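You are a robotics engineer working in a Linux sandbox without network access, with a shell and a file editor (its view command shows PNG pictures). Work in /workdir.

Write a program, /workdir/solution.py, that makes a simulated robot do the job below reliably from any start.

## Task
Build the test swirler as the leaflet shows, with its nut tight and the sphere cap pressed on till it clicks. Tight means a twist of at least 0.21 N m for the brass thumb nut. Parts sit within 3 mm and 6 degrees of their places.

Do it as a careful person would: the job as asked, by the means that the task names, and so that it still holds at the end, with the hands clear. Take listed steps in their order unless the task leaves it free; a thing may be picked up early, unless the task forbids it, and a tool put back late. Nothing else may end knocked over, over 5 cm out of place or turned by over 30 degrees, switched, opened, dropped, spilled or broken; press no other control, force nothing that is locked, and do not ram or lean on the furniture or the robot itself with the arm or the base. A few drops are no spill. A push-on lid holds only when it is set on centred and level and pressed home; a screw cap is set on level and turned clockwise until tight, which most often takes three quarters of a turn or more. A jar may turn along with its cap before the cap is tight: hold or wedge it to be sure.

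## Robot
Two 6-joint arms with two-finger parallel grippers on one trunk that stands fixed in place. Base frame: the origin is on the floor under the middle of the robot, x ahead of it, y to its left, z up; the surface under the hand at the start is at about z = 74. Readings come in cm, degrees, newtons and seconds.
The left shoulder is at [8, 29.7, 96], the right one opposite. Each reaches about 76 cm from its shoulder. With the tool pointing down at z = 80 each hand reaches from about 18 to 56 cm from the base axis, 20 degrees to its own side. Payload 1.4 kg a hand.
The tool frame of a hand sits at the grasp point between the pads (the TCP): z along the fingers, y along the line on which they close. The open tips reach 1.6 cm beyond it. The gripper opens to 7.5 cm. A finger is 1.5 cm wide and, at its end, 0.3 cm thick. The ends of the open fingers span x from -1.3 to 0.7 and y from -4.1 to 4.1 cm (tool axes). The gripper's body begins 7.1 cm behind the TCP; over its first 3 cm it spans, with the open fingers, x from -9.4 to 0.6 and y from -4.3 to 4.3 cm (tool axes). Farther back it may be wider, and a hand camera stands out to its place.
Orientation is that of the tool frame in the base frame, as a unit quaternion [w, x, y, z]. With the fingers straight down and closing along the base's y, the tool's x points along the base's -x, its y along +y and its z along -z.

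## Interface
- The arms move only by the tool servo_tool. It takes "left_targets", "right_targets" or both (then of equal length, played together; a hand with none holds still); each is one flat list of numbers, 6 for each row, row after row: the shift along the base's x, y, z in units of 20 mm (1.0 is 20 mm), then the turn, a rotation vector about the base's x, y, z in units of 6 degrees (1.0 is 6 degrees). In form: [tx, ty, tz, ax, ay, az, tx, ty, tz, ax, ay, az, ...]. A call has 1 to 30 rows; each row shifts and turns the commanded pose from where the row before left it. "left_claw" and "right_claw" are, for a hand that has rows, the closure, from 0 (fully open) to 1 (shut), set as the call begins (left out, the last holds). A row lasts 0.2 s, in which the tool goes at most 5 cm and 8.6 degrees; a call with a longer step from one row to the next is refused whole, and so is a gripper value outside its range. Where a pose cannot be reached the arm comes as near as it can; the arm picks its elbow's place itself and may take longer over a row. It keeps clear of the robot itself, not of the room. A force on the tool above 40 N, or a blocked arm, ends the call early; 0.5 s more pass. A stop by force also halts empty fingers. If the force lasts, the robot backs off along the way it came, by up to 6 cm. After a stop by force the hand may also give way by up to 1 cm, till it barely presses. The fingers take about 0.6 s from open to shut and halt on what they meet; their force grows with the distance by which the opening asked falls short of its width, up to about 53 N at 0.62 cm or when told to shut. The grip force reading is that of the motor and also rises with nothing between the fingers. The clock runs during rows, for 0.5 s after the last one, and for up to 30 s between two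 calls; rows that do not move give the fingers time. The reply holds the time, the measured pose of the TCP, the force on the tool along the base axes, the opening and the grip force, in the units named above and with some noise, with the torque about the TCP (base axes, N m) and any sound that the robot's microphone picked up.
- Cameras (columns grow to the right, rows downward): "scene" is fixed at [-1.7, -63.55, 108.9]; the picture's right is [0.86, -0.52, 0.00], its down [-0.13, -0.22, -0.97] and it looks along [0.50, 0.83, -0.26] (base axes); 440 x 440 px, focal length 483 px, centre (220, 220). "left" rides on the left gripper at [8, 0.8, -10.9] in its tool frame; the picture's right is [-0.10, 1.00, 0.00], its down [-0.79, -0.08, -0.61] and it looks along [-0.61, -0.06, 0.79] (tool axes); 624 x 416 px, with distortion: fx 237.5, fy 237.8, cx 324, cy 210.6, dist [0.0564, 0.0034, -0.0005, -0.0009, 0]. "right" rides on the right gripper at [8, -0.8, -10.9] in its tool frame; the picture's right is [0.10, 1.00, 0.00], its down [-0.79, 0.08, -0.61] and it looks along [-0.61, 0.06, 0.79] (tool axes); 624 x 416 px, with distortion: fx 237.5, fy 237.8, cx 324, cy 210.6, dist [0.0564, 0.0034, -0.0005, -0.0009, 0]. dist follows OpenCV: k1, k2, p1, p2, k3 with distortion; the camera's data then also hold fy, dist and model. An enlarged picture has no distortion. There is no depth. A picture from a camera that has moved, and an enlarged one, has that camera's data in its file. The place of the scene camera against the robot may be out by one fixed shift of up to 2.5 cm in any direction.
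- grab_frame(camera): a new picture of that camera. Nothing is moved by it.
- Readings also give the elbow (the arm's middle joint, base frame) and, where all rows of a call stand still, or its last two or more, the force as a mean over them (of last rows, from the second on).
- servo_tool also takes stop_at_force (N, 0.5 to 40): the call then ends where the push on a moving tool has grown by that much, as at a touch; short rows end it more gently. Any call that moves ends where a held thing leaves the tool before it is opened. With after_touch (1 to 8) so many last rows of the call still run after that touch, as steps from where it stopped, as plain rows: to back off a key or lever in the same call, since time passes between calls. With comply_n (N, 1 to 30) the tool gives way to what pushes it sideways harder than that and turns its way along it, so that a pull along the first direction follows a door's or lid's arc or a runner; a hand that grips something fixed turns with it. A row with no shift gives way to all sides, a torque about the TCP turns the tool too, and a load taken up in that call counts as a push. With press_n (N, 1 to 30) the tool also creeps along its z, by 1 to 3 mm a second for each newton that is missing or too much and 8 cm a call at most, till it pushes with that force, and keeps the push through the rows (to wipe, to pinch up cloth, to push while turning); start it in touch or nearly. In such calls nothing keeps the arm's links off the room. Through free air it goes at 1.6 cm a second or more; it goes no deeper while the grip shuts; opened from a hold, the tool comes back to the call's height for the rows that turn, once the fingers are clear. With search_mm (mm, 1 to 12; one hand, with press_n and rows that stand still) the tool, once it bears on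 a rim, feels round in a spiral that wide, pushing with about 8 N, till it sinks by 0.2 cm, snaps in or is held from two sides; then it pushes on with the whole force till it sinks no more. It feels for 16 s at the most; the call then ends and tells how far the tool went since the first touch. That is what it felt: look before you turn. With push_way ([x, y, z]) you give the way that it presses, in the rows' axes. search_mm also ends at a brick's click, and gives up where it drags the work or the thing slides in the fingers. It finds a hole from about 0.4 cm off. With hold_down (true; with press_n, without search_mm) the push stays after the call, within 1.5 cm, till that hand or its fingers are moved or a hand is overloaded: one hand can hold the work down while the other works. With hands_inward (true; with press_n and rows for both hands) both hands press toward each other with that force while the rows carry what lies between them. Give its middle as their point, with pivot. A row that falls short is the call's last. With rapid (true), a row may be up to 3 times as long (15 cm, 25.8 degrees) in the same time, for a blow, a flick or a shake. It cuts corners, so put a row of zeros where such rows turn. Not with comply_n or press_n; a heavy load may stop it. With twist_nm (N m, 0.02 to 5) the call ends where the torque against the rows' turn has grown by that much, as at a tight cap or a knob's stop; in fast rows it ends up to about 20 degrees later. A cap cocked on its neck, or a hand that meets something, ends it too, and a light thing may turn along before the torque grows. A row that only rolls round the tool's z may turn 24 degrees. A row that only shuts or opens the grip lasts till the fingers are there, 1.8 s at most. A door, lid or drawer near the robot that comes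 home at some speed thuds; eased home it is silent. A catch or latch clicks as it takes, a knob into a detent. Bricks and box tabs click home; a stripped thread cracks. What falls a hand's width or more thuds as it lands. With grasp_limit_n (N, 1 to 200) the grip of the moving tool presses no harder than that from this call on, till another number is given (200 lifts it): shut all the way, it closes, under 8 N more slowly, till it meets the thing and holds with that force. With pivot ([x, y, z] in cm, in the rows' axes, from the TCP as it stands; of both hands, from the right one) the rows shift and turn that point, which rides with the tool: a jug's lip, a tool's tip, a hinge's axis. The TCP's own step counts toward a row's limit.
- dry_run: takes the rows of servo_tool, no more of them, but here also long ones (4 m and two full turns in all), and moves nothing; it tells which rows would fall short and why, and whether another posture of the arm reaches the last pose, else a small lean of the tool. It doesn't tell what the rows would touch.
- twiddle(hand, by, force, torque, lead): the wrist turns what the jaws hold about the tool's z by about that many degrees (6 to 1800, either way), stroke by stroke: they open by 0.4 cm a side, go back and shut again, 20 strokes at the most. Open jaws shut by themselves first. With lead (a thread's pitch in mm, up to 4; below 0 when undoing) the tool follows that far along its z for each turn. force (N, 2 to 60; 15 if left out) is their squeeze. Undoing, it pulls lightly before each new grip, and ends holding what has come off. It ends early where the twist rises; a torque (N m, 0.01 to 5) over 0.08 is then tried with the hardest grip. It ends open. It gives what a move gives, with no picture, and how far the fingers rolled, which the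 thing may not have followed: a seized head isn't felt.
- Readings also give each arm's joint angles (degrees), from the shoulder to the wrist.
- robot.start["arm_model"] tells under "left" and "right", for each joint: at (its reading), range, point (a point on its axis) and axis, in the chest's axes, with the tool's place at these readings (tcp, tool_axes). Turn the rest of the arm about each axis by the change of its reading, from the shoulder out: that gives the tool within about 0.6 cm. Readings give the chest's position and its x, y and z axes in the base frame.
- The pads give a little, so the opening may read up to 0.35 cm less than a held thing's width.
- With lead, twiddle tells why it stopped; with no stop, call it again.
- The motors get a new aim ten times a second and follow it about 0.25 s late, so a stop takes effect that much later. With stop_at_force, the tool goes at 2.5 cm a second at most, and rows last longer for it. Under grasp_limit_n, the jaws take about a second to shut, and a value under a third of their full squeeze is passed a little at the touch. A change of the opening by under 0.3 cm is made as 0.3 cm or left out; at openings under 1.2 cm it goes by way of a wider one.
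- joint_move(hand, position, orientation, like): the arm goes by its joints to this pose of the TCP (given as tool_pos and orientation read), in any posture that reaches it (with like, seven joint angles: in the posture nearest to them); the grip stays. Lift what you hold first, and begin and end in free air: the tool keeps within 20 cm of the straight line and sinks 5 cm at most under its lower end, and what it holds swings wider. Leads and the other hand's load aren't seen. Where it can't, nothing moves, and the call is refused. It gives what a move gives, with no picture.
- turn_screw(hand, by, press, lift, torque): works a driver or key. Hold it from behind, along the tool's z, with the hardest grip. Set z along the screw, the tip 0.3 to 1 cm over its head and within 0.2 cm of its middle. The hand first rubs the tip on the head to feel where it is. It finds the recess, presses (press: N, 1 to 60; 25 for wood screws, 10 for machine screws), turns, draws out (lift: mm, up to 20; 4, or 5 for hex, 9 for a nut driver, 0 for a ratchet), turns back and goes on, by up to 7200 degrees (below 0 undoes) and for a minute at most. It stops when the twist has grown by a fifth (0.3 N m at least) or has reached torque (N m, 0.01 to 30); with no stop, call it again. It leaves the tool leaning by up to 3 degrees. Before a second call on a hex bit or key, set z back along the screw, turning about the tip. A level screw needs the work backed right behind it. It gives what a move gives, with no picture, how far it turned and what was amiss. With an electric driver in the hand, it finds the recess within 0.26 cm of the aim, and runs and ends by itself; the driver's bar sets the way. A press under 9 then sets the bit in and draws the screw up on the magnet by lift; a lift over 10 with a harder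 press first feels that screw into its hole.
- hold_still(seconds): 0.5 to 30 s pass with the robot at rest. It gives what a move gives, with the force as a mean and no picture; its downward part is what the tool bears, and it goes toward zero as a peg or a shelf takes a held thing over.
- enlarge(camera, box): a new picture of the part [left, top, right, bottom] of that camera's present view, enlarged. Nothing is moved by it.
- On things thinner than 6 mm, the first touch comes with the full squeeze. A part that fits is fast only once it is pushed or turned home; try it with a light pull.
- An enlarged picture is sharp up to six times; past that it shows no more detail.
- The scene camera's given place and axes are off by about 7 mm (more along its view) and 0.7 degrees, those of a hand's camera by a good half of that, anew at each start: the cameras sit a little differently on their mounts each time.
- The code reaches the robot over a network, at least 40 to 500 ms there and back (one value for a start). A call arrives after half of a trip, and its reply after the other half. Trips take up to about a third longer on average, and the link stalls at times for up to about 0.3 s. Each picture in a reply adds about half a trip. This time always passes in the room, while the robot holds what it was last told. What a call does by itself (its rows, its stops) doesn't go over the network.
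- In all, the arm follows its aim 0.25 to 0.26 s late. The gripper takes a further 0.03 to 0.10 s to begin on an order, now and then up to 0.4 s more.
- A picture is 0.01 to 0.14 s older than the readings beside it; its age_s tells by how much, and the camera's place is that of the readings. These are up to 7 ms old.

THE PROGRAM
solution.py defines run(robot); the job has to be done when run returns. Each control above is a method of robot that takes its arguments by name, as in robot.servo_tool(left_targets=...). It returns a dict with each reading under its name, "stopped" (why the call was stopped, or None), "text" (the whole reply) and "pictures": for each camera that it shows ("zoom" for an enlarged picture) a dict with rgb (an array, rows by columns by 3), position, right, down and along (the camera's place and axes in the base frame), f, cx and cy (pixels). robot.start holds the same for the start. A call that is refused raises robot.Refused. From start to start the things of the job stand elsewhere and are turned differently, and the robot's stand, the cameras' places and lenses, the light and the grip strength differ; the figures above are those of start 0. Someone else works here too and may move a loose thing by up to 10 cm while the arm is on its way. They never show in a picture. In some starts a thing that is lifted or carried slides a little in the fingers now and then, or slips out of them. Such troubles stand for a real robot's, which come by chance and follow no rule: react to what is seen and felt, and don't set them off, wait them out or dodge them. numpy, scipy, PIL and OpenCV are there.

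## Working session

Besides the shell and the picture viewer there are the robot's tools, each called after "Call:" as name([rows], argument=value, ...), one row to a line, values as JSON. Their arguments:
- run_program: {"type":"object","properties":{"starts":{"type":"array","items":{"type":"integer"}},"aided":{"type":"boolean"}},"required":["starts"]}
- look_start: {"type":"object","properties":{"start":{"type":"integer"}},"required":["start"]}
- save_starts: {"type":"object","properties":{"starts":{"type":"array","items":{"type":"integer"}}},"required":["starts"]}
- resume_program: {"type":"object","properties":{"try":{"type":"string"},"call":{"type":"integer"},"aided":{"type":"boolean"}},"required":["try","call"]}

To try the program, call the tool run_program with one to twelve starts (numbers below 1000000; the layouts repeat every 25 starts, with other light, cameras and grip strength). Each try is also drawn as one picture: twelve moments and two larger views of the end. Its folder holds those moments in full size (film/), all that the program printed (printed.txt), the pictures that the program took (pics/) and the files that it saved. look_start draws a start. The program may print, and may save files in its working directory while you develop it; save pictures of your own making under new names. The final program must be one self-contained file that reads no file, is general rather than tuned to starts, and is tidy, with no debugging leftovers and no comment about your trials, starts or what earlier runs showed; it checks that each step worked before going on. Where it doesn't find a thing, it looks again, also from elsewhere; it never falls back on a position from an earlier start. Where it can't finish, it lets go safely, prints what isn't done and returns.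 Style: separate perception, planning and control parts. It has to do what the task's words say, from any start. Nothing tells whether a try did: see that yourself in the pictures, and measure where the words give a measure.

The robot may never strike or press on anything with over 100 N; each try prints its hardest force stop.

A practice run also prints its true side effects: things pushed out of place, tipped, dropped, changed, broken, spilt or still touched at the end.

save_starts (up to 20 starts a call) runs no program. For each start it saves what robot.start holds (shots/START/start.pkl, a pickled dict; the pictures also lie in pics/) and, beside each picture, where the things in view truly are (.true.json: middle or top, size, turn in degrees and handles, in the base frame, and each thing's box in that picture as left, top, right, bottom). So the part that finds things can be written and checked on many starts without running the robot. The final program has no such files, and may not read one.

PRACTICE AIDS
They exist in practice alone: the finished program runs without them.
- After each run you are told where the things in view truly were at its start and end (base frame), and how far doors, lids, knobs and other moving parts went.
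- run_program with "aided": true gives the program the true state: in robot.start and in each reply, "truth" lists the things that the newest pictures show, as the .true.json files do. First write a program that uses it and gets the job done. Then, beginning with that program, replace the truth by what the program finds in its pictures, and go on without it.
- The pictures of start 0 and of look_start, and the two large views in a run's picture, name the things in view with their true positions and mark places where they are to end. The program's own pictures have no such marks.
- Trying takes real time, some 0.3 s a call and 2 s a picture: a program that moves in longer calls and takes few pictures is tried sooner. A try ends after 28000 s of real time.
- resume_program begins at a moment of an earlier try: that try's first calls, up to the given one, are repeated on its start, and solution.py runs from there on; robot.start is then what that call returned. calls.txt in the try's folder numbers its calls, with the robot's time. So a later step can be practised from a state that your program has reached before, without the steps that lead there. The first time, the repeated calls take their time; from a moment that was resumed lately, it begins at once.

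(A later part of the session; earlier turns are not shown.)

```bash
cd /workdir; cat src/a_geom.py src/b_kin.py src/c_shapes.py src/d_hand.py
```

```text
"""Builds the test swirler with two arms and their hand cameras.

Lengths are in cm and angles in degrees. A pose is a 4 x 4 matrix; a step is a
6-vector, a shift followed by a rotation vector.

Parts of this file: geometry, the robot's build, the kit's shapes, perception,
planning, control, and the job itself.
"""
import itertools
from collections import namedtuple
from contextlib import contextmanager, suppress
from functools import cached_property, partial

import cv2
import numpy as np
from scipy.ndimage import (binary_opening, distance_transform_edt, gaussian_filter1d, label,
                           minimum_filter1d)
from scipy.spatial import ConvexHull, cKDTree
from scipy.spatial.transform import Rotation

# =============================================================================
# Geometry
# =============================================================================

inv = np.linalg.inv
norm = np.linalg.norm
UP = np.array([0.0, 0.0, 1.0])


def pose(rotation=None, place=(0, 0, 0)):
    T = np.eye(4)
    T[:3, 3] = place
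    if rotation is not None:
        T[:3, :3] = rotation
    return T


def shift(x=0.0, y=0.0, z=0.0):
    return pose(None, (x, y, z))


def turn(x=0.0, y=0.0, z=0.0):
    return pose(cv2.Rodrigues(np.radians([x, y, z], dtype=float))[0])


def from_step(step):
    return shift(*step[:3]) @ turn(*step[3:6])


def to_step(T):
    return np.r_[T[:3, 3], Rotation.from_matrix(T[:3, :3]).as_rotvec(degrees=True)]


def apply(T, points):
    return np.asarray(points, float) @ T[:3, :3].T + T[:3, 3]


def unit(v):
    return v / (norm(v, axis=-1, keepdims=True) + 1e-12)


def wrap(angle, period=360.0):
    return (angle + period / 2) % period - period / 2


def heading(v):
    return np.degrees(np.arctan2(v[1], v[0]))


def lean(T):
    """Angle between a pose's z axis and the vertical."""
    return np.degrees(np.arccos(np.clip(T[2, 2], -1, 1)))


def difference(A, B):
    """Shift and turn, in the base axes, that take pose A to pose B."""
    return np.r_[B[:3, 3] - A[:3, 3], to_step(B @ inv(A))[3:]]


def moved(T, step):
    """Pose T shifted and turned about its own origin, in the base axes."""
    return pose(turn(*step[3:6])[:3, :3] @ T[:3, :3], T[:3, 3] + step[:3])


def between(A, B, share):
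    return moved(A, difference(A, B) * share)


# =============================================================================
# The robot's build
# =============================================================================

HANDS = ('left', 'right')
POINTING_DOWN = pose(np.diag([-1.0, 1.0, -1.0]))


def other_hand(hand):
    return HANDS[1 - HANDS.index(hand)]


class Chain:
    """Forward and inverse kinematics of one arm, from the model that the robot gives."""

    WEIGHTS = (0, 14, 10, 4.5, 4, 7)  # N, of each link
    STIFFNESS = np.array([82, 82, 82, 40, 12, 12])  # N m per radian, of each joint

    def __init__(self, model, chest):
        real = [i for i, axis in enumerate(model['axis']) if norm(axis) > 0.5]
        self.at = np.array(model['at'])[real]
        self.limits = np.array(model['range'])[real]
        self.points = np.array(model['point'])[real] + chest
        self.axes = unit(np.array(model['axis'])[real])
        u, _, v = np.linalg.svd(np.array(model['tool_axes']).T)
        self.tool = pose(u @ v, np.array(model['tcp']) + chest)
        base, shoulder, elbow, bend, side, roll = self.points
        wrist = roll + self.axes[5] * np.dot(side - roll, self.axes[5])
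        self.base = base[:2]
        self.wrist = apply(inv(self.tool), wrist)
        self.shoulder = np.array([norm((shoulder - base)[:2]), shoulder[2]])
        self.links = norm(elbow - shoulder), norm(bend - elbow), norm(wrist - bend)
        across = np.cross(UP, unit((wrist - base) * [1, 1, 0]))
        natural = [UP, across, across, across,
                   np.cross(unit(wrist - bend), across), self.tool[:3, 2]]
        self.signs = np.sign([np.dot(a, b) for a, b in zip(self.axes, natural)])
        self.zero = self.at - self.signs * self._angles(self.tool[None])[0]

    def _angles(self, tools):
        """Joint angles in a plain geometric convention; NaN beyond reach."""
        x, z = tools[:, :3, 0], tools[:, :3, 2]
        wrist = tools[:, :3, :3] @ self.wrist + tools[:, :3, 3]
        flat = wrist[:, :2] - self.base
        swing = np.arctan2(flat[:, 1], flat[:, 0])
        out = np.stack([np.cos(swing), np.sin(swing), 0 * swing], 1)
        across = np.cross(UP, out)
        sideways = np.arcsin(np.clip((z * across).sum(1), -1, 1))
        pitch = np.arctan2((z * out).sum(1), z[:, 2]) % (2 * np.pi)
        upper, fore, last = self.links
        r = norm(flat, axis=1) - self.shoulder[0] - last * np.sin(pitch)
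        h = wrist[:, 2] - self.shoulder[1] - last * np.cos(pitch)
        cosine = (r * r + h * h - upper ** 2 - fore ** 2) / (2 * upper * fore)
        elbow = np.arccos(np.where(abs(cosine) <= 1, cosine, np.nan))
        shoulder = np.arctan2(r, h) - np.arctan2(fore * np.sin(elbow), upper + fore * np.cos(elbow))
        rest = out * np.cos(pitch)[:, None] - UP * np.sin(pitch)[:, None]
        roll = np.arctan2((np.cross(rest, x) * z).sum(1), (rest * x).sum(1))
        return np.degrees(np.stack(
            [swing, shoulder, elbow, pitch - shoulder - elbow, sideways, roll], 1))

    def joints(self, tools):
        """Joint readings for one tool pose or a stack of them."""
        tools = np.asarray(tools)
        q = self.zero + self.signs * self._angles(tools.reshape(-1, 4, 4))
        return q.reshape(tools.shape[:-2] + (6,))

    def margin(self, q):
        """Degrees left to the nearest joint stop or to a stretched elbow."""
        room = np.minimum(q - self.limits[:, 0], self.limits[:, 1] - q).min(-1)
        bent = (q[..., 2] - self.zero[2]) * self.signs[2] - 20
        return np.nan_to_num(np.minimum(room, bent), nan=-90.0)

    def frames(self, q):
        """How each link has moved from the model's posture."""
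        T, frames = np.eye(4), []
        for point, axis, angle in zip(self.points, self.axes, q - self.at):
            R = turn(*(axis * angle))[:3, :3]
            T = T @ pose(R, point - R @ point)
            frames.append(T)
        return frames

    def forward(self, q):
        return self.frames(q)[-1] @ self.tool

    def straining(self, tool, force):
        """The pose to command so that the soft arm stays at the given one and exerts a force."""
        if not np.any(force):
            return tool
        q = self.joints(tool)
        torques = [np.cross(tool[:3, 3] - apply(T, point), force) @ T[:3, :3] @ axis / 100
                   for T, point, axis in zip(self.frames(q), self.points, self.axes)]
        return self.forward(q + np.degrees(torques / self.STIFFNESS))

    def loads(self, q):
        """The arm's own weight as a torque (N m) about each joint."""
        frames = self.frames(q)
        points = [apply(T, p) for T, p in zip(frames, self.points)] + [apply(frames[5], self.tool[:3, 3])]
        moment, weight, torques = np.zeros(3), 0.0, np.zeros(6)
        for i in range(5, 0, -1):
            weight += self.WEIGHTS[i]
            moment += self.WEIGHTS[i] * (points[i] + points[i + 1]) / 2
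            axis = frames[i][:3, :3] @ self.axes[i]
            torques[i] = np.cross(moment - weight * points[i], -UP) @ axis / 100
        return torques


# =============================================================================
# Shapes: each tells its visible edges, what it hides, and how far points are from it
# =============================================================================

def segment(a, b, spacing):
    """Sample points along a straight edge, each with its direction."""
    a, b = np.asarray(a, float), np.asarray(b, float)
    count = max(1, int(norm(b - a) / spacing))
    share = (np.arange(count)[:, None] + 0.5) / count
    return np.hstack([a + share * (b - a), np.tile(unit(b - a), (count, 1))])


def ring(radius, height, spacing):
    a = np.linspace(0, 2 * np.pi, max(12, int(2 * np.pi * radius / spacing)), endpoint=False)
    c, s = np.cos(a), np.sin(a)
    return np.stack([radius * c, radius * s, height + 0 * a, -s, c, 0 * a], 1)


def placed(T, samples):
    return np.hstack([apply(T, samples[:, :3]), samples[:, 3:] @ T[:3, :3].T])


class Turned:
    """A solid of revolution about z; its outline (radius, height) runs anticlockwise."""

    CELL, BORDER = 0.02, 3.0
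    ALONG_RAY = np.r_[np.geomspace(0.06, 1, 10), np.arange(1.25, 18, 0.25)]

    def __init__(self, outline, unmarked=()):
        self.outline = np.array(outline, float)
        self.rims = [p for i, p in enumerate(self.outline) if p[0] > 0 and i not in unmarked]
        self.radius, self.height = self.outline.max(0)
        size = np.array([self.radius + self.BORDER, self.height + 2 * self.BORDER]) / self.CELL
        solid = np.zeros(size[::-1].astype(int), np.uint8)
        corners = (self.outline + [0, self.BORDER]) / self.CELL
        cv2.fillPoly(solid, [np.round(corners).astype(np.int32)], 1)
        self.field = self.CELL * (cv2.distanceTransform(1 - solid, cv2.DIST_L2, 5)
                                  - cv2.distanceTransform(solid, cv2.DIST_L2, 5))

    def distance(self, points):
        rows, columns = self.field.shape
        r = np.hypot(points[..., 0], points[..., 1]) / self.CELL
        z = (points[..., 2] + self.BORDER) / self.CELL
        return self.field[np.clip(z + 0.5, 0, rows - 1).astype(int),
                          np.clip(r + 0.5, 0, columns - 1).astype(int)]

    def hides(self, eye, points):
        reach = np.minimum(self.ALONG_RAY, norm(eye - points, axis=1)[:, None])
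        rays = points[:, None] + reach[..., None] * unit(eye - points)[:, None]
        return (self.distance(rays) < -1.5 * self.CELL).any(1)

    def edges(self, eye, spacing):
        found = [ring(r, z, spacing) for r, z in self.rims]
        away, towards = np.hypot(eye[0], eye[1]), np.arctan2(eye[1], eye[0])
        for (r0, z0), (r1, z1) in zip(self.outline, self.outline[1:]):
            if z1 - z0 < 0.25:
                continue
            cosine = (r0 + (r1 - r0) * (eye[2] - z0) / (z1 - z0)) / max(away, 1e-6)
            if abs(cosine) < 1:
                for a in towards + np.arccos(cosine) * np.array([-1, 1]):
                    c, s = np.cos(a), np.sin(a)
                    found.append(segment([r0 * c, r0 * s, z0], [r1 * c, r1 * s, z1], spacing))
        found = np.vstack(found)
        return found[~self.hides(eye, found[:, :3])]

    def surface(self, spacing=1.0):
        """Points spread over the surface, for clearance checks."""
        return np.vstack([ring(r, z, spacing)[:, :3]
                          for a, b in zip(self.outline, self.outline[1:])
                          for r, z in np.linspace(a, b, 1 + int(norm(b - a) / spacing), False)])


class Ball:
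    def __init__(self, radius):
        self.radius = radius

    def distance(self, points):
        return norm(points, axis=-1) - self.radius

    def hides(self, eye, points):
        rays = unit(eye - points)
        nearest = np.maximum(-(points * rays).sum(1), 0)[:, None] * rays + points
        return self.distance(nearest) < -0.02

    def edges(self, eye, spacing):
        sine = self.radius / norm(eye)
        facing = turn(z=heading(eye)) @ turn(y=np.degrees(np.arccos(unit(eye)[2])))
        return placed(facing, ring(self.radius * np.sqrt(1 - sine ** 2), self.radius * sine, spacing))

    def surface(self, spacing=1.0):
        return np.vstack([ring(self.radius * np.cos(a), self.radius * np.sin(a), spacing)[:, :3]
                          for a in np.radians(np.arange(-90, 91, 30))])


class Hull:
    """The convex hull of some corners."""

    def __init__(self, corners):
        self.corners = np.array(corners, float)
        hull = ConvexHull(self.corners)
        self.planes, self.triangles = hull.equations, hull.simplices
        self.creases = [(sorted(set(hull.simplices[i]) & set(hull.simplices[j])), [i, j])
                        for i, others in enumerate(hull.neighbors) for j in others
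                        if i < j and self.planes[i, :3] @ self.planes[j, :3] < 0.99]
        self.faces = np.unique(self.planes.round(5), axis=0)

    def distance(self, points):
        return (points @ self.faces[:, :3].T + self.faces[:, 3]).max(-1)

    def hides(self, eye, points):
        start = points @ self.faces[:, :3].T + self.faces[:, 3] + 0.02
        rate = (eye - points) @ self.faces[:, :3].T + 1e-9
        enter = np.where(rate < 0, -start / rate, 0).max(1)
        leave = np.where(rate > 0, -start / rate, 1).min(1)
        return np.maximum(enter, 0) < np.minimum(leave, 1)

    def edges(self, eye, spacing):
        facing = self.planes[:, :3] @ eye + self.planes[:, 3] > 0
        return np.vstack([segment(*self.corners[ends], spacing) for ends, faces in self.creases
                          if facing[faces].any() and norm(np.subtract(*self.corners[ends])) > 0.15])

    def surface(self, spacing=1.0):
        points = []
        for a, b, c in self.corners[self.triangles]:
            n = int(np.ceil(max(norm(b - a), norm(c - a), norm(c - b)) / spacing))
            points += [a + (i * (b - a) + j * (c - a)) / n
                       for i in range(n + 1) for j in range(n + 1 - i)]
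        points = np.vstack([self.corners, points])
        return points[np.unique(np.round(points / spacing), axis=0, return_index=True)[1]]


def box(xs, ys, zs):
    return Hull(list(itertools.product(xs, ys, zs)))


def blade(length, width, height, corner, bevel):
    """An upright slab with its four corners cut off and a bevel round its top and its foot."""
    plan = [(length / 2, width / 2 - corner), (length / 2 - corner, width / 2)]
    inset = [(x - bevel * a, y - bevel * b) for (x, y), (a, b) in zip(plan, ((1, 0.414), (0.414, 1)))]
    return Hull([(x * i, y * j, z) for i, j in itertools.product((-1, 1), repeat=2)
                 for z, outline in ((0, inset), (bevel, plan), (height - bevel, plan), (height, inset))
                 for x, y in outline])


class Group:
    """Several shapes that keep their places against each other."""

    def __init__(self, members):
        self.members = [(shape, T, inv(T)) for shape, T in members]

    def distance(self, points):
        return np.min([s.distance(apply(back, points)) for s, _, back in self.members], 0)

    def hides(self, eye, points):
        hidden = np.zeros(len(points), bool)
        for shape, _, back in self.members:
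            hidden |= shape.hides(apply(back, eye), apply(back, points))
        return hidden

    def edges(self, eye, spacing):
        found = np.vstack([placed(T, s.edges(apply(back, eye), spacing))
                           for s, T, back in self.members])
        return found[~self.hides(eye, found[:, :3])]

    def surface(self, spacing=1.0):
        return np.vstack([apply(T, s.surface(spacing)) for s, T, _ in self.members])


class Slots:
    """The mouths of chamfered slots, given by their poses in the face that holds them."""

    def __init__(self, poses, length, width, bevel):
        self.poses, self.half, self.bevel = poses, np.array([length, width]) / 2, bevel

    def edges(self, eye, spacing):
        found = []
        for T in self.poses:
            seen_from = apply(inv(T), eye)
            for axis, sign in itertools.product((0, 1), (-1, 1)):
                out, along = np.eye(3)[axis] * sign, np.eye(3)[1 - axis] * self.half[1 - axis]
                lips = [out * (self.half[axis] + self.bevel)]
                if self.bevel and (seen_from - lips[0]) @ (UP - out) > 0:
                    lips.append(out * self.half[axis] - UP * self.bevel)
                found += [placed(T, segment(p - along, p + along, spacing)) for p in lips]
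        return np.vstack(found)


class Drilled(Group):
    """A body with slots; the edges down in the slots lie inside the plain body."""

    def __init__(self, body, slots):
        super().__init__([(body, np.eye(4))])
        self.body, self.slots = body, slots

    def hides(self, eye, points):
        return self.body.hides(eye, points + unit(eye - points) * 0.3)

    def edges(self, eye, spacing):
        mouths = self.slots.edges(eye, spacing)
        return np.vstack([self.body.edges(eye, spacing), mouths[~self.hides(eye, mouths[:, :3])]])


class Lines:
    """Straight edges, given as pairs of ends, that are always in view."""

    def __init__(self, lines):
        self.lines = lines

    def edges(self, eye, spacing):
        return np.vstack([segment(a, b, spacing) for a, b in self.lines])


# =============================================================================
# The hand's shape, in the tool frame
# =============================================================================

FULL_GAP = 7.5
FINGER_SECTIONS = (  # height z, back edge x, thickness at the front and at the back
    (1.62, -0.56, 0.25, 0.25), (-1.1, -2.8, 0.73, 0.5), (-2.8, -4.75, 1.40, 0.9),
    (-4.25, -6.6, 2.00, 1.6), (-5.05, -9.5, 2.40, 2.4), (-6.5, -9.5, 2.40, 2.4))
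FINGER_FRONT = 0.7
FINGER = [Hull([corner for z, back, front_thickness, back_thickness in pair
                for corner in ((FINGER_FRONT, 0, z), (FINGER_FRONT, front_thickness, z),
                               (back, 0, z), (back, back_thickness, z))])
          for pair in zip(FINGER_SECTIONS, FINGER_SECTIONS[1:])]
PALM = box((-9.4, 0.6), (-4.4, 4.4), (-10.1, -6.4))
WRIST_AND_CAMERA = (box((-8.0, -0.8), (-3.6, 3.6), (-20.0, -10.1)),
                    box((-1.0, 7.6), (-1.5, 1.5), (-13.6, -11.8)),
                    box((7.6, 10.6), (-2.4, 2.4), (-13.6, -10.5)))
FINGER_POINTS = np.vstack([FINGER[0].surface(0.5)] + [part.surface() for part in FINGER[1:]])
PALM_POINTS = np.vstack([part.surface(1.3) for part in (PALM, *WRIST_AND_CAMERA)])
HAND_MARGINS = np.r_[np.tile(np.interp(FINGER_POINTS[:, 2], (-4, 0), (0.4, 0)), 2),
                     np.full(len(PALM_POINTS), 0.7)]
MIRROR = np.diag([1.0, -1.0, 1.0, 1.0])


def hand_shape(gap):
    """The parts of the hand that stand in its own camera's view."""
    fingers = [(part, side @ shift(y=gap / 2)) for part in FINGER for side in (np.eye(4), MIRROR)]
    return Group(fingers + [(PALM, np.eye(4))])


def hand_points(gap):
    finger = FINGER_POINTS + [0, gap / 2, 0]
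    return np.vstack([finger, apply(MIRROR, finger), PALM_POINTS])


def finger_edges(gap):
    """The edges of the fingers that stand out in their own hand's camera."""
    lines = np.array([[(0.714, 0.26, 1.44), (0.70, 0.727, -1.16)],
                      [(0.70, 0.727, -1.16), (0.68, 2.32, -4.96)],
                      [(0.615, 0.10, 1.64), (0.615, 0.24, 1.64)],
                      [(-2.673, 0.07, -0.944), (-4.70, 0.264, -2.73)]]) + [0, gap / 2, 0]
    return Lines(np.vstack([lines, apply(MIRROR, lines)]))
```

```bash
cd /workdir; cat src/e_kit.py src/f_fit.py src/g_calib.py
```

```text
# =============================================================================
# The kit: each part's shape, how it can be held, and where it belongs on the plate
# =============================================================================

TABLE = 74.0
AIRSPACE = (63, 39, 88)  # short of this x and y and above this z, the arms move freely
PAD = 1.0  # a part is held this far beyond the TCP, near the fingertips
TILTS = (0, 15, -15, 25, -25, 35, 42, 48)
SPINS = [turn(z=a) for a in range(0, 360, 15)]

Grip = namedtuple('Grip', 'pose width cost')  # pose: the tool's, in the part's frame


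class Kind:
    """What all parts of one sort share. A part's frame lies in the middle of its foot."""

    def __init__(self, name, colour, shape, holds=(), seats=(), travel=0.0,
                 spins=SPINS, reversible=False, tilts=TILTS, weight=0.3, rests=(np.eye(4),)):
        """holds: (width, height, turn about z, cost). travel: the guided way into the seat.

        rests: the poses in which it can lie on the table.
        """
        self.name, self.colour, self.shape = name, colour, shape
        self.seats, self.travel, self.spins, self.weight = seats, travel, spins, weight
        self.rests = rests
        self.points = shape.surface()
        self.height = self.points[:, 2].max()
        self.radius = norm(self.points[:, :2], axis=1).max()
        self.middle = UP * self.height / 2
        self.reach = norm(self.points - self.middle, axis=1).max()
        flip = shift(z=self.height) @ turn(y=180)
        self.symmetries = np.array(spins + [S @ flip for S in spins if reversible])
        self.grips = []
        for (width, height, spin, cost), tilt in itertools.product(holds, tilts):
            held = shift(z=height) @ turn(z=spin) @ turn(y=-tilt) @ POINTING_DOWN @ shift(z=-PAD)
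            if (shape.distance(apply(held, hand_points(width + 0.4))) - HAND_MARGINS).min() > 0.08:
                self.grips.append(Grip(held, width, cost))

    def headings(self, rest):
        """The turns about the vertical that give this resting pose another outline."""
        return [0] if self.spins is SPINS and lean(rest) % 180 < 1 else range(0, 180, 10)


def bored(outside, bore, recess=(), bevel=0.085):
    """A turned part with a chamfered hole right through it, and maybe a recess underneath."""
    foot, top = (recess[-1][1] if recess else 0), outside[-1][1]
    return Turned([*outside, (bore + bevel, top), (bore, top - bevel),
                   (bore, foot + bevel), (bore + bevel, foot), *recess[::-1], outside[0]])


def shoulder(radius, height, bevel=0.06):
    return (radius, height - bevel), (radius - bevel, height)


PLATE_TOP, ROD_TOP, SLOT_DEPTH = 1.4, 13.56, 1.0
THREAD_TOP, NUT_HOME, PITCH = 11.25, 10.45, 0.125  # the nut slides down to THREAD_TOP
SLOTS = [turn(z=40 * k) @ shift(4.705, 0, PLATE_TOP) @ turn(z=30) for k in range(9)]
RACK_SLOTS = [shift(x, 3.8 * k, PLATE_TOP) for x in (-3.4, 3.4) for k in range(-2, 3)][:9]
SUNK = shift(z=-SLOT_DEPTH)

PLATE = Kind(
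    'back plate', 'dark',
    Drilled(Turned([(0, 0), (7, 0), *shoulder(7, PLATE_TOP, 0.05), (0.4, PLATE_TOP),
                    *shoulder(0.4, ROD_TOP, 0.1), (0, ROD_TOP)], unmarked=(4,)),
            Slots(SLOTS, 3.655, 0.55, 0.1)),
    holds=[(0.8, 8.8, 0, 0), (0.8, 10.5, 0, 0.3), (0.8, 11.6, 0, 0.6), (0.8, 12.9, 0, 0.9)], weight=13.3)
RACK = Kind(
    'rack', 'blue',
    Drilled(box((-6.73, 6.73), (-9.43, 9.43), (0, PLATE_TOP)), Slots(RACK_SLOTS, 3.72, 0.6, 0.1)),
    spins=[turn()])
HUB = Kind(
    'hub', 'red',
    bored([(2.2, 0), *shoulder(2.2, 0.4), (1.5, 0.4), *shoulder(1.5, 1), (1, 1), *shoulder(1, 5.4)], 0.435),
    holds=[(2.0, 4.7, 0, 0), (2.0, 5.2, 0, 0.5), (2.0, 4.0, 0, 0)],
    seats=[shift(z=PLATE_TOP)], travel=ROD_TOP - PLATE_TOP)
VANE = Kind(
    'vane', 'light', blade(3.58, 0.5, 4.17, 0.135, 0.09),
    holds=[(width, height, spin, cost) for width, spin in ((0.5, 0), (3.6, 90))
           for height, cost in ((2.8, 0), (3.5, 0.4))],
    seats=[slot @ SUNK for slot in SLOTS], travel=SLOT_DEPTH,
    spins=[turn(), turn(z=180)], reversible=True)
SHROUD = Kind(
    'shroud', 'light',
    bored([(6.85, 0), (6.85, 0.64), *shoulder(6.85, 0.98), (2.6, 0.98), *shoulder(2.6, 4)], 2.085,
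          recess=[(6.5, 0), (6.5, 0.6)]),
    holds=[(5.2, 2.4, 0, 0), (5.2, 3.2, 0, 0.3)], seats=[shift(z=4.0)], travel=ROD_TOP - 4.0, weight=2.4)
PLUG = Kind(
    'neck plug', 'blue',
    bored([(2, 0), (2, 0.65), (2.6, 0.65), *shoulder(2.6, 1.09), (1.1, 1.09), *shoulder(1.1, 2.3)], 0.45),
    holds=[(2.2, 1.9, 0, 0), (2.2, 2.15, 0, 0.3)], seats=[shift(z=7.35)], travel=ROD_TOP - 7.35)
COLLAR = Kind(
    'collar', 'black', bored([(1.04, 0), (1.1, 0.06), *shoulder(1.1, 0.8)], 0.435),
    holds=[(2.2, 0.77, 0, 0), (2.2, 1.0, 0, 0.3)], seats=[shift(z=9.65)], travel=ROD_TOP - 9.65,
    reversible=True)
NUT = Kind(
    'nut', 'brass', bored([(0.8, 0), (0.8, 0.39), (1.43, 0.39), (1.43, 1.5)], 0.425),
    holds=[(2.95, 0.95, 0, 0), (2.95, 1.2, 0, 0.3)], seats=[shift(z=THREAD_TOP)], travel=ROD_TOP - THREAD_TOP,
    tilts=(0, 15, 25, 35, 42, 48))
CAP = Kind(
    'sphere cap', 'light',
    Group([(Turned([(0.505, 0), (0.84, 0), (0.9, 0.06), (0.9, 0.9), *shoulder(0.9, 1.18), (0, 1.18),
                    (0, 0.9), (0.42, 0.9), (0.42, 0.085)]), np.eye(4)), (Ball(1.0), shift(z=2.2))]),
    holds=[(2.0, 2.2, 0, 0), (1.8, 0.65, 0, 0)], seats=[shift(z=ROD_TOP - 0.9)], travel=0.9,
    tilts=(0, 15, -15, 45, 55, 62, -45, -55, -65, -87),
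    rests=(shift(z=0.97) @ turn(y=87.4) @ shift(z=-1.6), np.eye(4)))

ORDER = (HUB, VANE, SHROUD, PLUG, COLLAR, NUT, CAP)  # as on the leaflet


class Thing:
    """One part, and where it is believed to be: on the table, or in a host that carries it."""

    NOWHERE = shift(x=-1e3)

    def __init__(self, kind):
        self.kind = kind
        self.lose()

    def lose(self):
        self.put(self.NOWHERE)

    @property
    def missing(self):
        return self.local is self.NOWHERE

    def put(self, place, host=None):
        self.host, self.local = host, place if host is None else inv(host.pose) @ place

    @property
    def pose(self):
        return self.local if self.host is None else self.host.pose @ self.local

    @property
    def middle(self):
        return apply(self.pose, self.kind.middle)


# =============================================================================
# Perception: pictures, and fitting a known shape to their edges
# =============================================================================

class Picture:
    """One picture with its lens and the pose that its camera is believed to have."""

    def __init__(self, data, camera):
        self.rgb, self.camera = data['rgb'], camera
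        self.size = np.array(self.rgb.shape[1::-1])
        self.focal = np.array([data['f'], data.get('fy', data['f'])])
        self.centre = np.array([data['cx'], data['cy']]) - 0.5
        self.dist = np.array(data.get('dist', np.zeros(5)), float)

    @cached_property
    def slopes(self):
        tone = cv2.GaussianBlur(np.log(self.rgb.astype(np.float32) + 20), (0, 0), 0.7)
        return [cv2.Sobel(tone, cv2.CV_32F, *d, scale=1 / 8) for d in ((1, 0), (0, 1))]

    @cached_property
    def noise(self):
        return max(float(np.median(np.sqrt((self.slopes[0] ** 2).mean(2)))), 1e-3)

    def pixels(self, points):
        """Where points of the base frame show."""
        p = apply(inv(self.camera), points)
        depth = np.maximum(p[..., 2], 0.1)
        x, y = p[..., 0] / depth, p[..., 1] / depth
        k1, k2, p1, p2, k3 = self.dist
        r2 = x * x + y * y
        grow = 1 + r2 * (k1 + r2 * (k2 + r2 * k3))
        return self.centre + self.focal * np.stack(
            [x * grow + 2 * p1 * x * y + p2 * (r2 + 2 * x * x),
             y * grow + p1 * (r2 + 2 * y * y) + 2 * p2 * x * y], -1)

    def shows(self, pixels, border=4):
        return ((pixels > border) & (pixels < self.size - 1 - border)).all(-1)

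    def frame_round(self, points):
        """A box of the picture's proportions that holds the points."""
        pixels = np.clip(self.pixels(points), 0, self.size)
        low, high = pixels.min(0), pixels.max(0)
        size = self.size * np.clip(((high - low) / self.size).max(), 1 / 5, 0.7)
        corner = np.clip((low + high - size) / 2, 0, self.size - size)
        return [int(v) for v in (*corner, *(corner + size))]

    def scale(self, point):
        """Pixels per cm at a point."""
        return self.focal[0] / max(apply(inv(self.camera), point)[2], 3.0)

    def edges_across(self, pixels, normals, offsets):
        """Strength (0 to 1) and exact offset of the edges met along each normal."""
        along = normals[:, ::-1] * [1, -1]
        slope = 0
        for side in (-3, -1.5, 0, 1.5, 3):
            spots = pixels[:, None] + side * along[:, None] + offsets[:, None] * normals[:, None]
            for k in (0, 1):
                taken = cv2.remap(self.slopes[k], spots.astype(np.float32), None, cv2.INTER_CUBIC)
                slope = slope + taken * normals[:, k, None, None] / 5
        slope = np.sqrt((slope ** 2).mean(2))
        before, after = np.roll(slope, 1, 1), np.roll(slope, -1, 1)
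        peak = (slope > before) & (slope >= after) & (slope > 1.5 * self.noise)
        peak[:, [0, -1]] = False
        bend = np.where(peak, before - 2 * slope + after, -1)
        exact = offsets + (offsets[1] - offsets[0]) * (before - after) / (2 * bend)
        return peak * slope ** 2 / (slope ** 2 + (3.5 * self.noise) ** 2), exact

    @cached_property
    def grain(self):
        """At each pixel, how clearly an edge runs there and which way, as a vector of twice its angle."""
        gx, gy = self.slopes
        xx, xy, yy = (gx * gx).mean(2), (gx * gy).mean(2), (gy * gy).mean(2)
        return cv2.GaussianBlur(np.dstack([xx - yy, 2 * xy]) / (xx + yy + (5 * self.noise) ** 2)[..., None],
                                (0, 0), 2.0)

    def agreement(self, pixels, normals):
        """For each set of edge samples: how well they lie on like-running edges."""
        nx, ny = normals.T
        pixels = np.array_split(pixels.astype(np.float32), 1 + len(pixels) // 30000)
        found = np.vstack([cv2.remap(self.grain, some, None, cv2.INTER_NEAREST) for some in pixels])
        return found.reshape(len(found), -1) @ np.stack([nx * nx - ny * ny, 2 * nx * ny], 1).ravel() / len(nx)

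    def best_shift(self, pixels, normals, reach):
        """The shift in the picture, up to reach, that lays most samples on like-running edges."""
        few = slice(None, None, 1 + len(pixels) // 400)
        steps = np.arange(-reach, reach + 1, 2.0 + reach // 60)
        shifts = np.array(list(itertools.product(steps, steps)))
        score = self.agreement(shifts[:, None] + pixels[few], normals[few])
        return shifts[np.argmax(score * (1 - 0.15 * (shifts ** 2).sum(1) / reach ** 2))]


class Fit:
    """A shape's pose as fitted to pictures, and the share of its edges that were found."""

    GRID = 0.25
    STAGES = ((4, 1), (2.5, 12), (1.3, 40), (0.8, 60), (0.7, 1))  # width in pixels, tries
    SHARPNESS = 1  # a higher one gives faint edges less weight

    def __init__(self, picture, shape, guess, doubt, covers=None):
        """doubt: how far off the guess may be along and about its own axes (one sigma)."""
        self.picture, self.shape, self.guess, self.covers = picture, shape, guess, covers
        self.doubt = np.maximum(np.array(doubt, float), 1e-3)
        self.step, self.support, self.count = np.zeros(6), 0.0, 0
        self.information = np.zeros((6, 6))
        self.random = np.random.default_rng(0)
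        loose = picture.scale(guess[:3, 3]) * self.doubt[:3].max()
        if loose > 3 and self.STAGES is Fit.STAGES:
            self._jump(min(2.5 * loose, 90))
        for width, tries in self.STAGES:
            if width <= max(2.5, loose):
                self._settle(width, tries)

    @property
    def pose(self):
        return self.guess @ from_step(self.step)

    def _samples(self):
        """Visible edge samples: their points, pixels, normals, and pixel motion per unit of step."""
        picture, T = self.picture, self.pose
        eye = picture.camera[:3, 3]
        local = self.shape.edges(apply(inv(T), eye), 5 / picture.scale(T[:3, 3]))
        samples = placed(T, local)
        pixels = picture.pixels(samples[:, :3])
        keep = picture.shows(pixels)
        if self.covers is not None and keep.any():
            keep[keep] = ~self.covers.hides(eye, samples[keep, :3])
        local, samples, pixels = local[keep], samples[keep], pixels[keep]
        along = unit(picture.pixels(samples[:, :3] + 0.01 * samples[:, 3:]) - pixels)
        motion = [picture.pixels(apply(self.guess @ from_step(self.step + d), local[:, :3])) - pixels
                  for d in 1e-3 * np.eye(6)]
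        return local[:, :3], pixels, along[:, ::-1] * [1, -1], np.stack(motion, -1) / 1e-3

    def _jump(self, reach):
        _, pixels, normals, motion = self._samples()
        if len(pixels) >= 10:
            wanted = np.tile(self.picture.best_shift(pixels, normals, reach), len(pixels))
            J = motion.reshape(-1, 6)
            noise = len(pixels) * 1.0
            self.step += np.linalg.solve(J.T @ J / noise + np.diag(self.doubt ** -2),
                                         J.T @ wanted / noise)

    def _survey(self, width, reach):
        """Along each sample's normal: how much edge lies within about width pixels, and where."""
        _, pixels, normals, motion = self._samples()
        if len(pixels) < 8:
            return None
        offsets = np.arange(-reach, reach + 0.01, self.GRID)
        strength, exact = self.picture.edges_across(pixels, normals, offsets)
        strength, sigma = strength ** self.SHARPNESS, width / self.GRID
        near, pull = (gaussian_filter1d(a, sigma, axis=1, mode='constant') * sigma * 2.507
                      for a in (strength, strength * exact))
        J = np.einsum('nk,nkj->nj', normals, motion)

        def lookup(table, steps):
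            columns = np.clip(np.round((steps @ J.T + reach) / self.GRID), 0, len(offsets) - 1)
            return table[np.arange(len(J)), columns.astype(int)]

        return J, partial(lookup, near), partial(lookup, pull / (near + 1e-9))

    def _settle(self, width, tries):
        """Pulls the samples to the edges within about width pixels, from several beginnings."""
        survey = self._survey(width, np.ceil(3 * width + (6 if tries > 1 else 1)))
        if survey is None:
            self.support, self.count = 0.0, 0
            return
        J, near, pull = survey
        variance, prior = 6 * width ** 2, np.diag(self.doubt ** -2)
        scatter = np.linalg.cholesky(inv(6 * J.T @ J / len(J) / 2.5 ** 2 + prior))
        steps = self.random.normal(size=(tries, 6)) @ scatter.T
        steps[0] = 0
        for _ in range(10):
            weight = (1 - 0.25 / (near(steps) + 0.25)) / variance
            stiffness = (weight[:, None] * J.T) @ J
            push = (weight * pull(steps)) @ J - prior @ self.step
            steps = np.linalg.solve(stiffness + prior, push[..., None])[..., 0]
        hits = np.minimum(near(steps), 1)
        best = np.argmax(hits.sum(1) - 3 * (((self.step + steps) / self.doubt) ** 2).sum(1))
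        self.step = self.step + steps[best]
        self.information, self.support, self.count = stiffness[best], hits[best].mean(), len(J)


class GripFit(Fit):
    """A fit of a part between the pads; the frame's z runs along the line of sight, where little can be told."""

    STAGES = ((2.5, 1), (1.3, 20), (0.8, 20), (0.7, 1))
    DOUBT, GOOD = (0.12, 0.04, 0.02, 0.4, 1.5, 0.4), 0.42
    SLIDES, TIPS = np.arange(0.2, 2.2, 0.04), range(-12, 13, 2)

    def __init__(self, picture, shape, guess, covers):
        super().__init__(picture, shape, guess, self.DOUBT, covers)

    def slid_guesses(self, down, count=3):
        """The poses, well apart, to which the part has most likely slid; down is in the frame's axes."""
        points, _, normals, _ = self._samples()
        if len(points) < 8:
            return []
        few = slice(None, None, 1 + len(points) // 120)
        shifts = np.array([slide * down + [aside, 0, 0] for slide in self.SLIDES for aside in (-0.05, 0, 0.05)])
        steps = np.array([(*shift, 0, tip, 0) for tip in self.TIPS for shift in shifts])
        pixels = np.vstack([self.picture.pixels(apply(self.guess, apply(turn(y=tip), points[few]) + shifts[:, None]))
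                            for tip in self.TIPS])
        score, guesses = self.picture.agreement(pixels, normals[few]) * np.exp(-(steps[:, 4] / 25) ** 2), []
        for _ in range(count):
            best = np.argmax(score)
            guesses.append(self.guess @ from_step(steps[best]))
            score[abs(pixels[:, ::4] - pixels[best, ::4]).max((1, 2)) < 7] = -1
        return guesses


class EdgeOnFit(GripFit):
    """For a flat part seen edge on, only its few short cross edges tell how it has slid."""

    DOUBT, GOOD = (0.08, 0, 0.02, 0, 1.0, 0), 0.35
    SHARPNESS = 3

    def _samples(self):
        points, pixels, normals, motion = super()._samples()
        across = abs((normals * unit(motion[..., 0])).sum(1)) > 0.3
        return points[across], pixels[across], normals[across], motion[across]


# =============================================================================
# Perception: where the hands and their cameras truly are
# =============================================================================

def carried_over(T):
    """Turns a small step in the frame of pose T into the same step in T's parent frame."""
    R = T[:3, :3]
    lever = np.cross(np.eye(3), T[:3, 3]) * np.pi / 180
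    return np.block([[R, lever @ R], [np.zeros((3, 3)), R]])


class Calibration:
    """A Kalman filter for the arms' joint offsets and sag and the cameras' mounts.

    It learns from pictures of the fingers and of the back plate, whose place it also tracks.
    """

    ARM_DOUBT = [2.0] * 6 + [0, 0.05, 0.1, 0.15, 0.25, 0] + [0.5] * 3 + [0.7] * 3
    PLATE = slice(36, 39)
    UNMODELLED = np.diag(np.repeat([0.06, 0.12], 3) ** 2)

    def __init__(self, chains, mounts):
        self.chains, self.mounts = chains, mounts
        self.state = np.zeros(39)
        self.spread = np.diag(np.square(self.ARM_DOUBT * 2 + [0] * 3))

    def _terms(self, hand, state):
        state = self.state if state is None else state
        return state[:36].reshape(2, 3, 6)[HANDS.index(hand)]

    def mount(self, hand, state=None):
        return self.mounts[hand] @ from_step(self._terms(hand, state)[2])

    def tool(self, hand, read, state=None):
        """The true pose of a tool that is read at the given pose."""
        chain, (offsets, sag, _) = self.chains[hand], self._terms(hand, state)
        q = chain.joints(read)
        return chain.forward(q + offsets + sag * chain.loads(q))

    def reading(self, hand, tool):
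        """The pose that is read when the tool truly has the given one."""
        chain, (offsets, sag, _) = self.chains[hand], self._terms(hand, None)
        q = chain.joints(tool) - offsets
        return chain.forward(q - sag * chain.loads(q))

    def joints(self, hand, tools):
        """The joint readings, sag aside, for a stack of true poses."""
        return self.chains[hand].joints(tools) - self._terms(hand, None)[0]

    def camera(self, hand, read, state=None):
        return self.tool(hand, read, state) @ self.mount(hand, state)

    def plate(self, state=None):
        x, y, yaw = (self.state if state is None else state)[self.PLATE]
        return shift(x, y, TABLE) @ turn(z=yaw)

    def put_plate(self, T):
        """Forgets where the plate was; it is now near the given pose."""
        self.state[self.PLATE] = T[0, 3], T[1, 3], heading(T[:3, 0])
        self.spread[self.PLATE, :] = self.spread[:, self.PLATE] = 0
        self.spread[self.PLATE, self.PLATE] = np.diag(np.square([5.0, 5.0, 20.0]))

    def learn_fingers(self, hand, seen, information):
        """seen: the tool's pose in the camera's frame."""
        return self._update(lambda state: inv(self.mount(hand, state)), seen, information)

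    def learn_plate(self, hand, read, seen, information):
        """seen: the plate's pose in the camera's frame, with any of its slots as the first."""
        off = heading((inv(self.plate()) @ self.camera(hand, read) @ seen)[:3, 0])
        spin = turn(z=wrap(off, 40) - off)
        seen, information = seen @ spin, carried_over(spin).T @ information @ carried_over(spin)
        return self._update(lambda state: inv(self.camera(hand, read, state)) @ self.plate(state),
                            seen, information)

    def _update(self, expected, seen, information):
        """Takes the sighting in, unless it is too far from what was expected."""
        from_camera = carried_over(inv(seen))
        noise = inv(information + 1e-4 * np.eye(6)) + from_camera @ self.UNMODELLED @ from_camera.T
        state = self.state
        for _ in range(2):
            miss = [to_step(inv(expected(state + d)) @ seen)
                    for d in np.vstack([np.zeros(39), 1e-3 * np.eye(39)])]
            H = (miss[0] - np.array(miss[1:])).T / 1e-3
            innovation = miss[0] + H @ (state - self.state)
            weight = inv(H @ self.spread @ H.T + noise)
            gain = self.spread @ H.T @ weight
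            state = self.state + gain @ innovation
        note('  surprise', innovation @ weight @ innovation)
        if innovation @ weight @ innovation > 50:
            return False
        self.state, self.spread = state, self.spread - gain @ H @ self.spread
        return True
```

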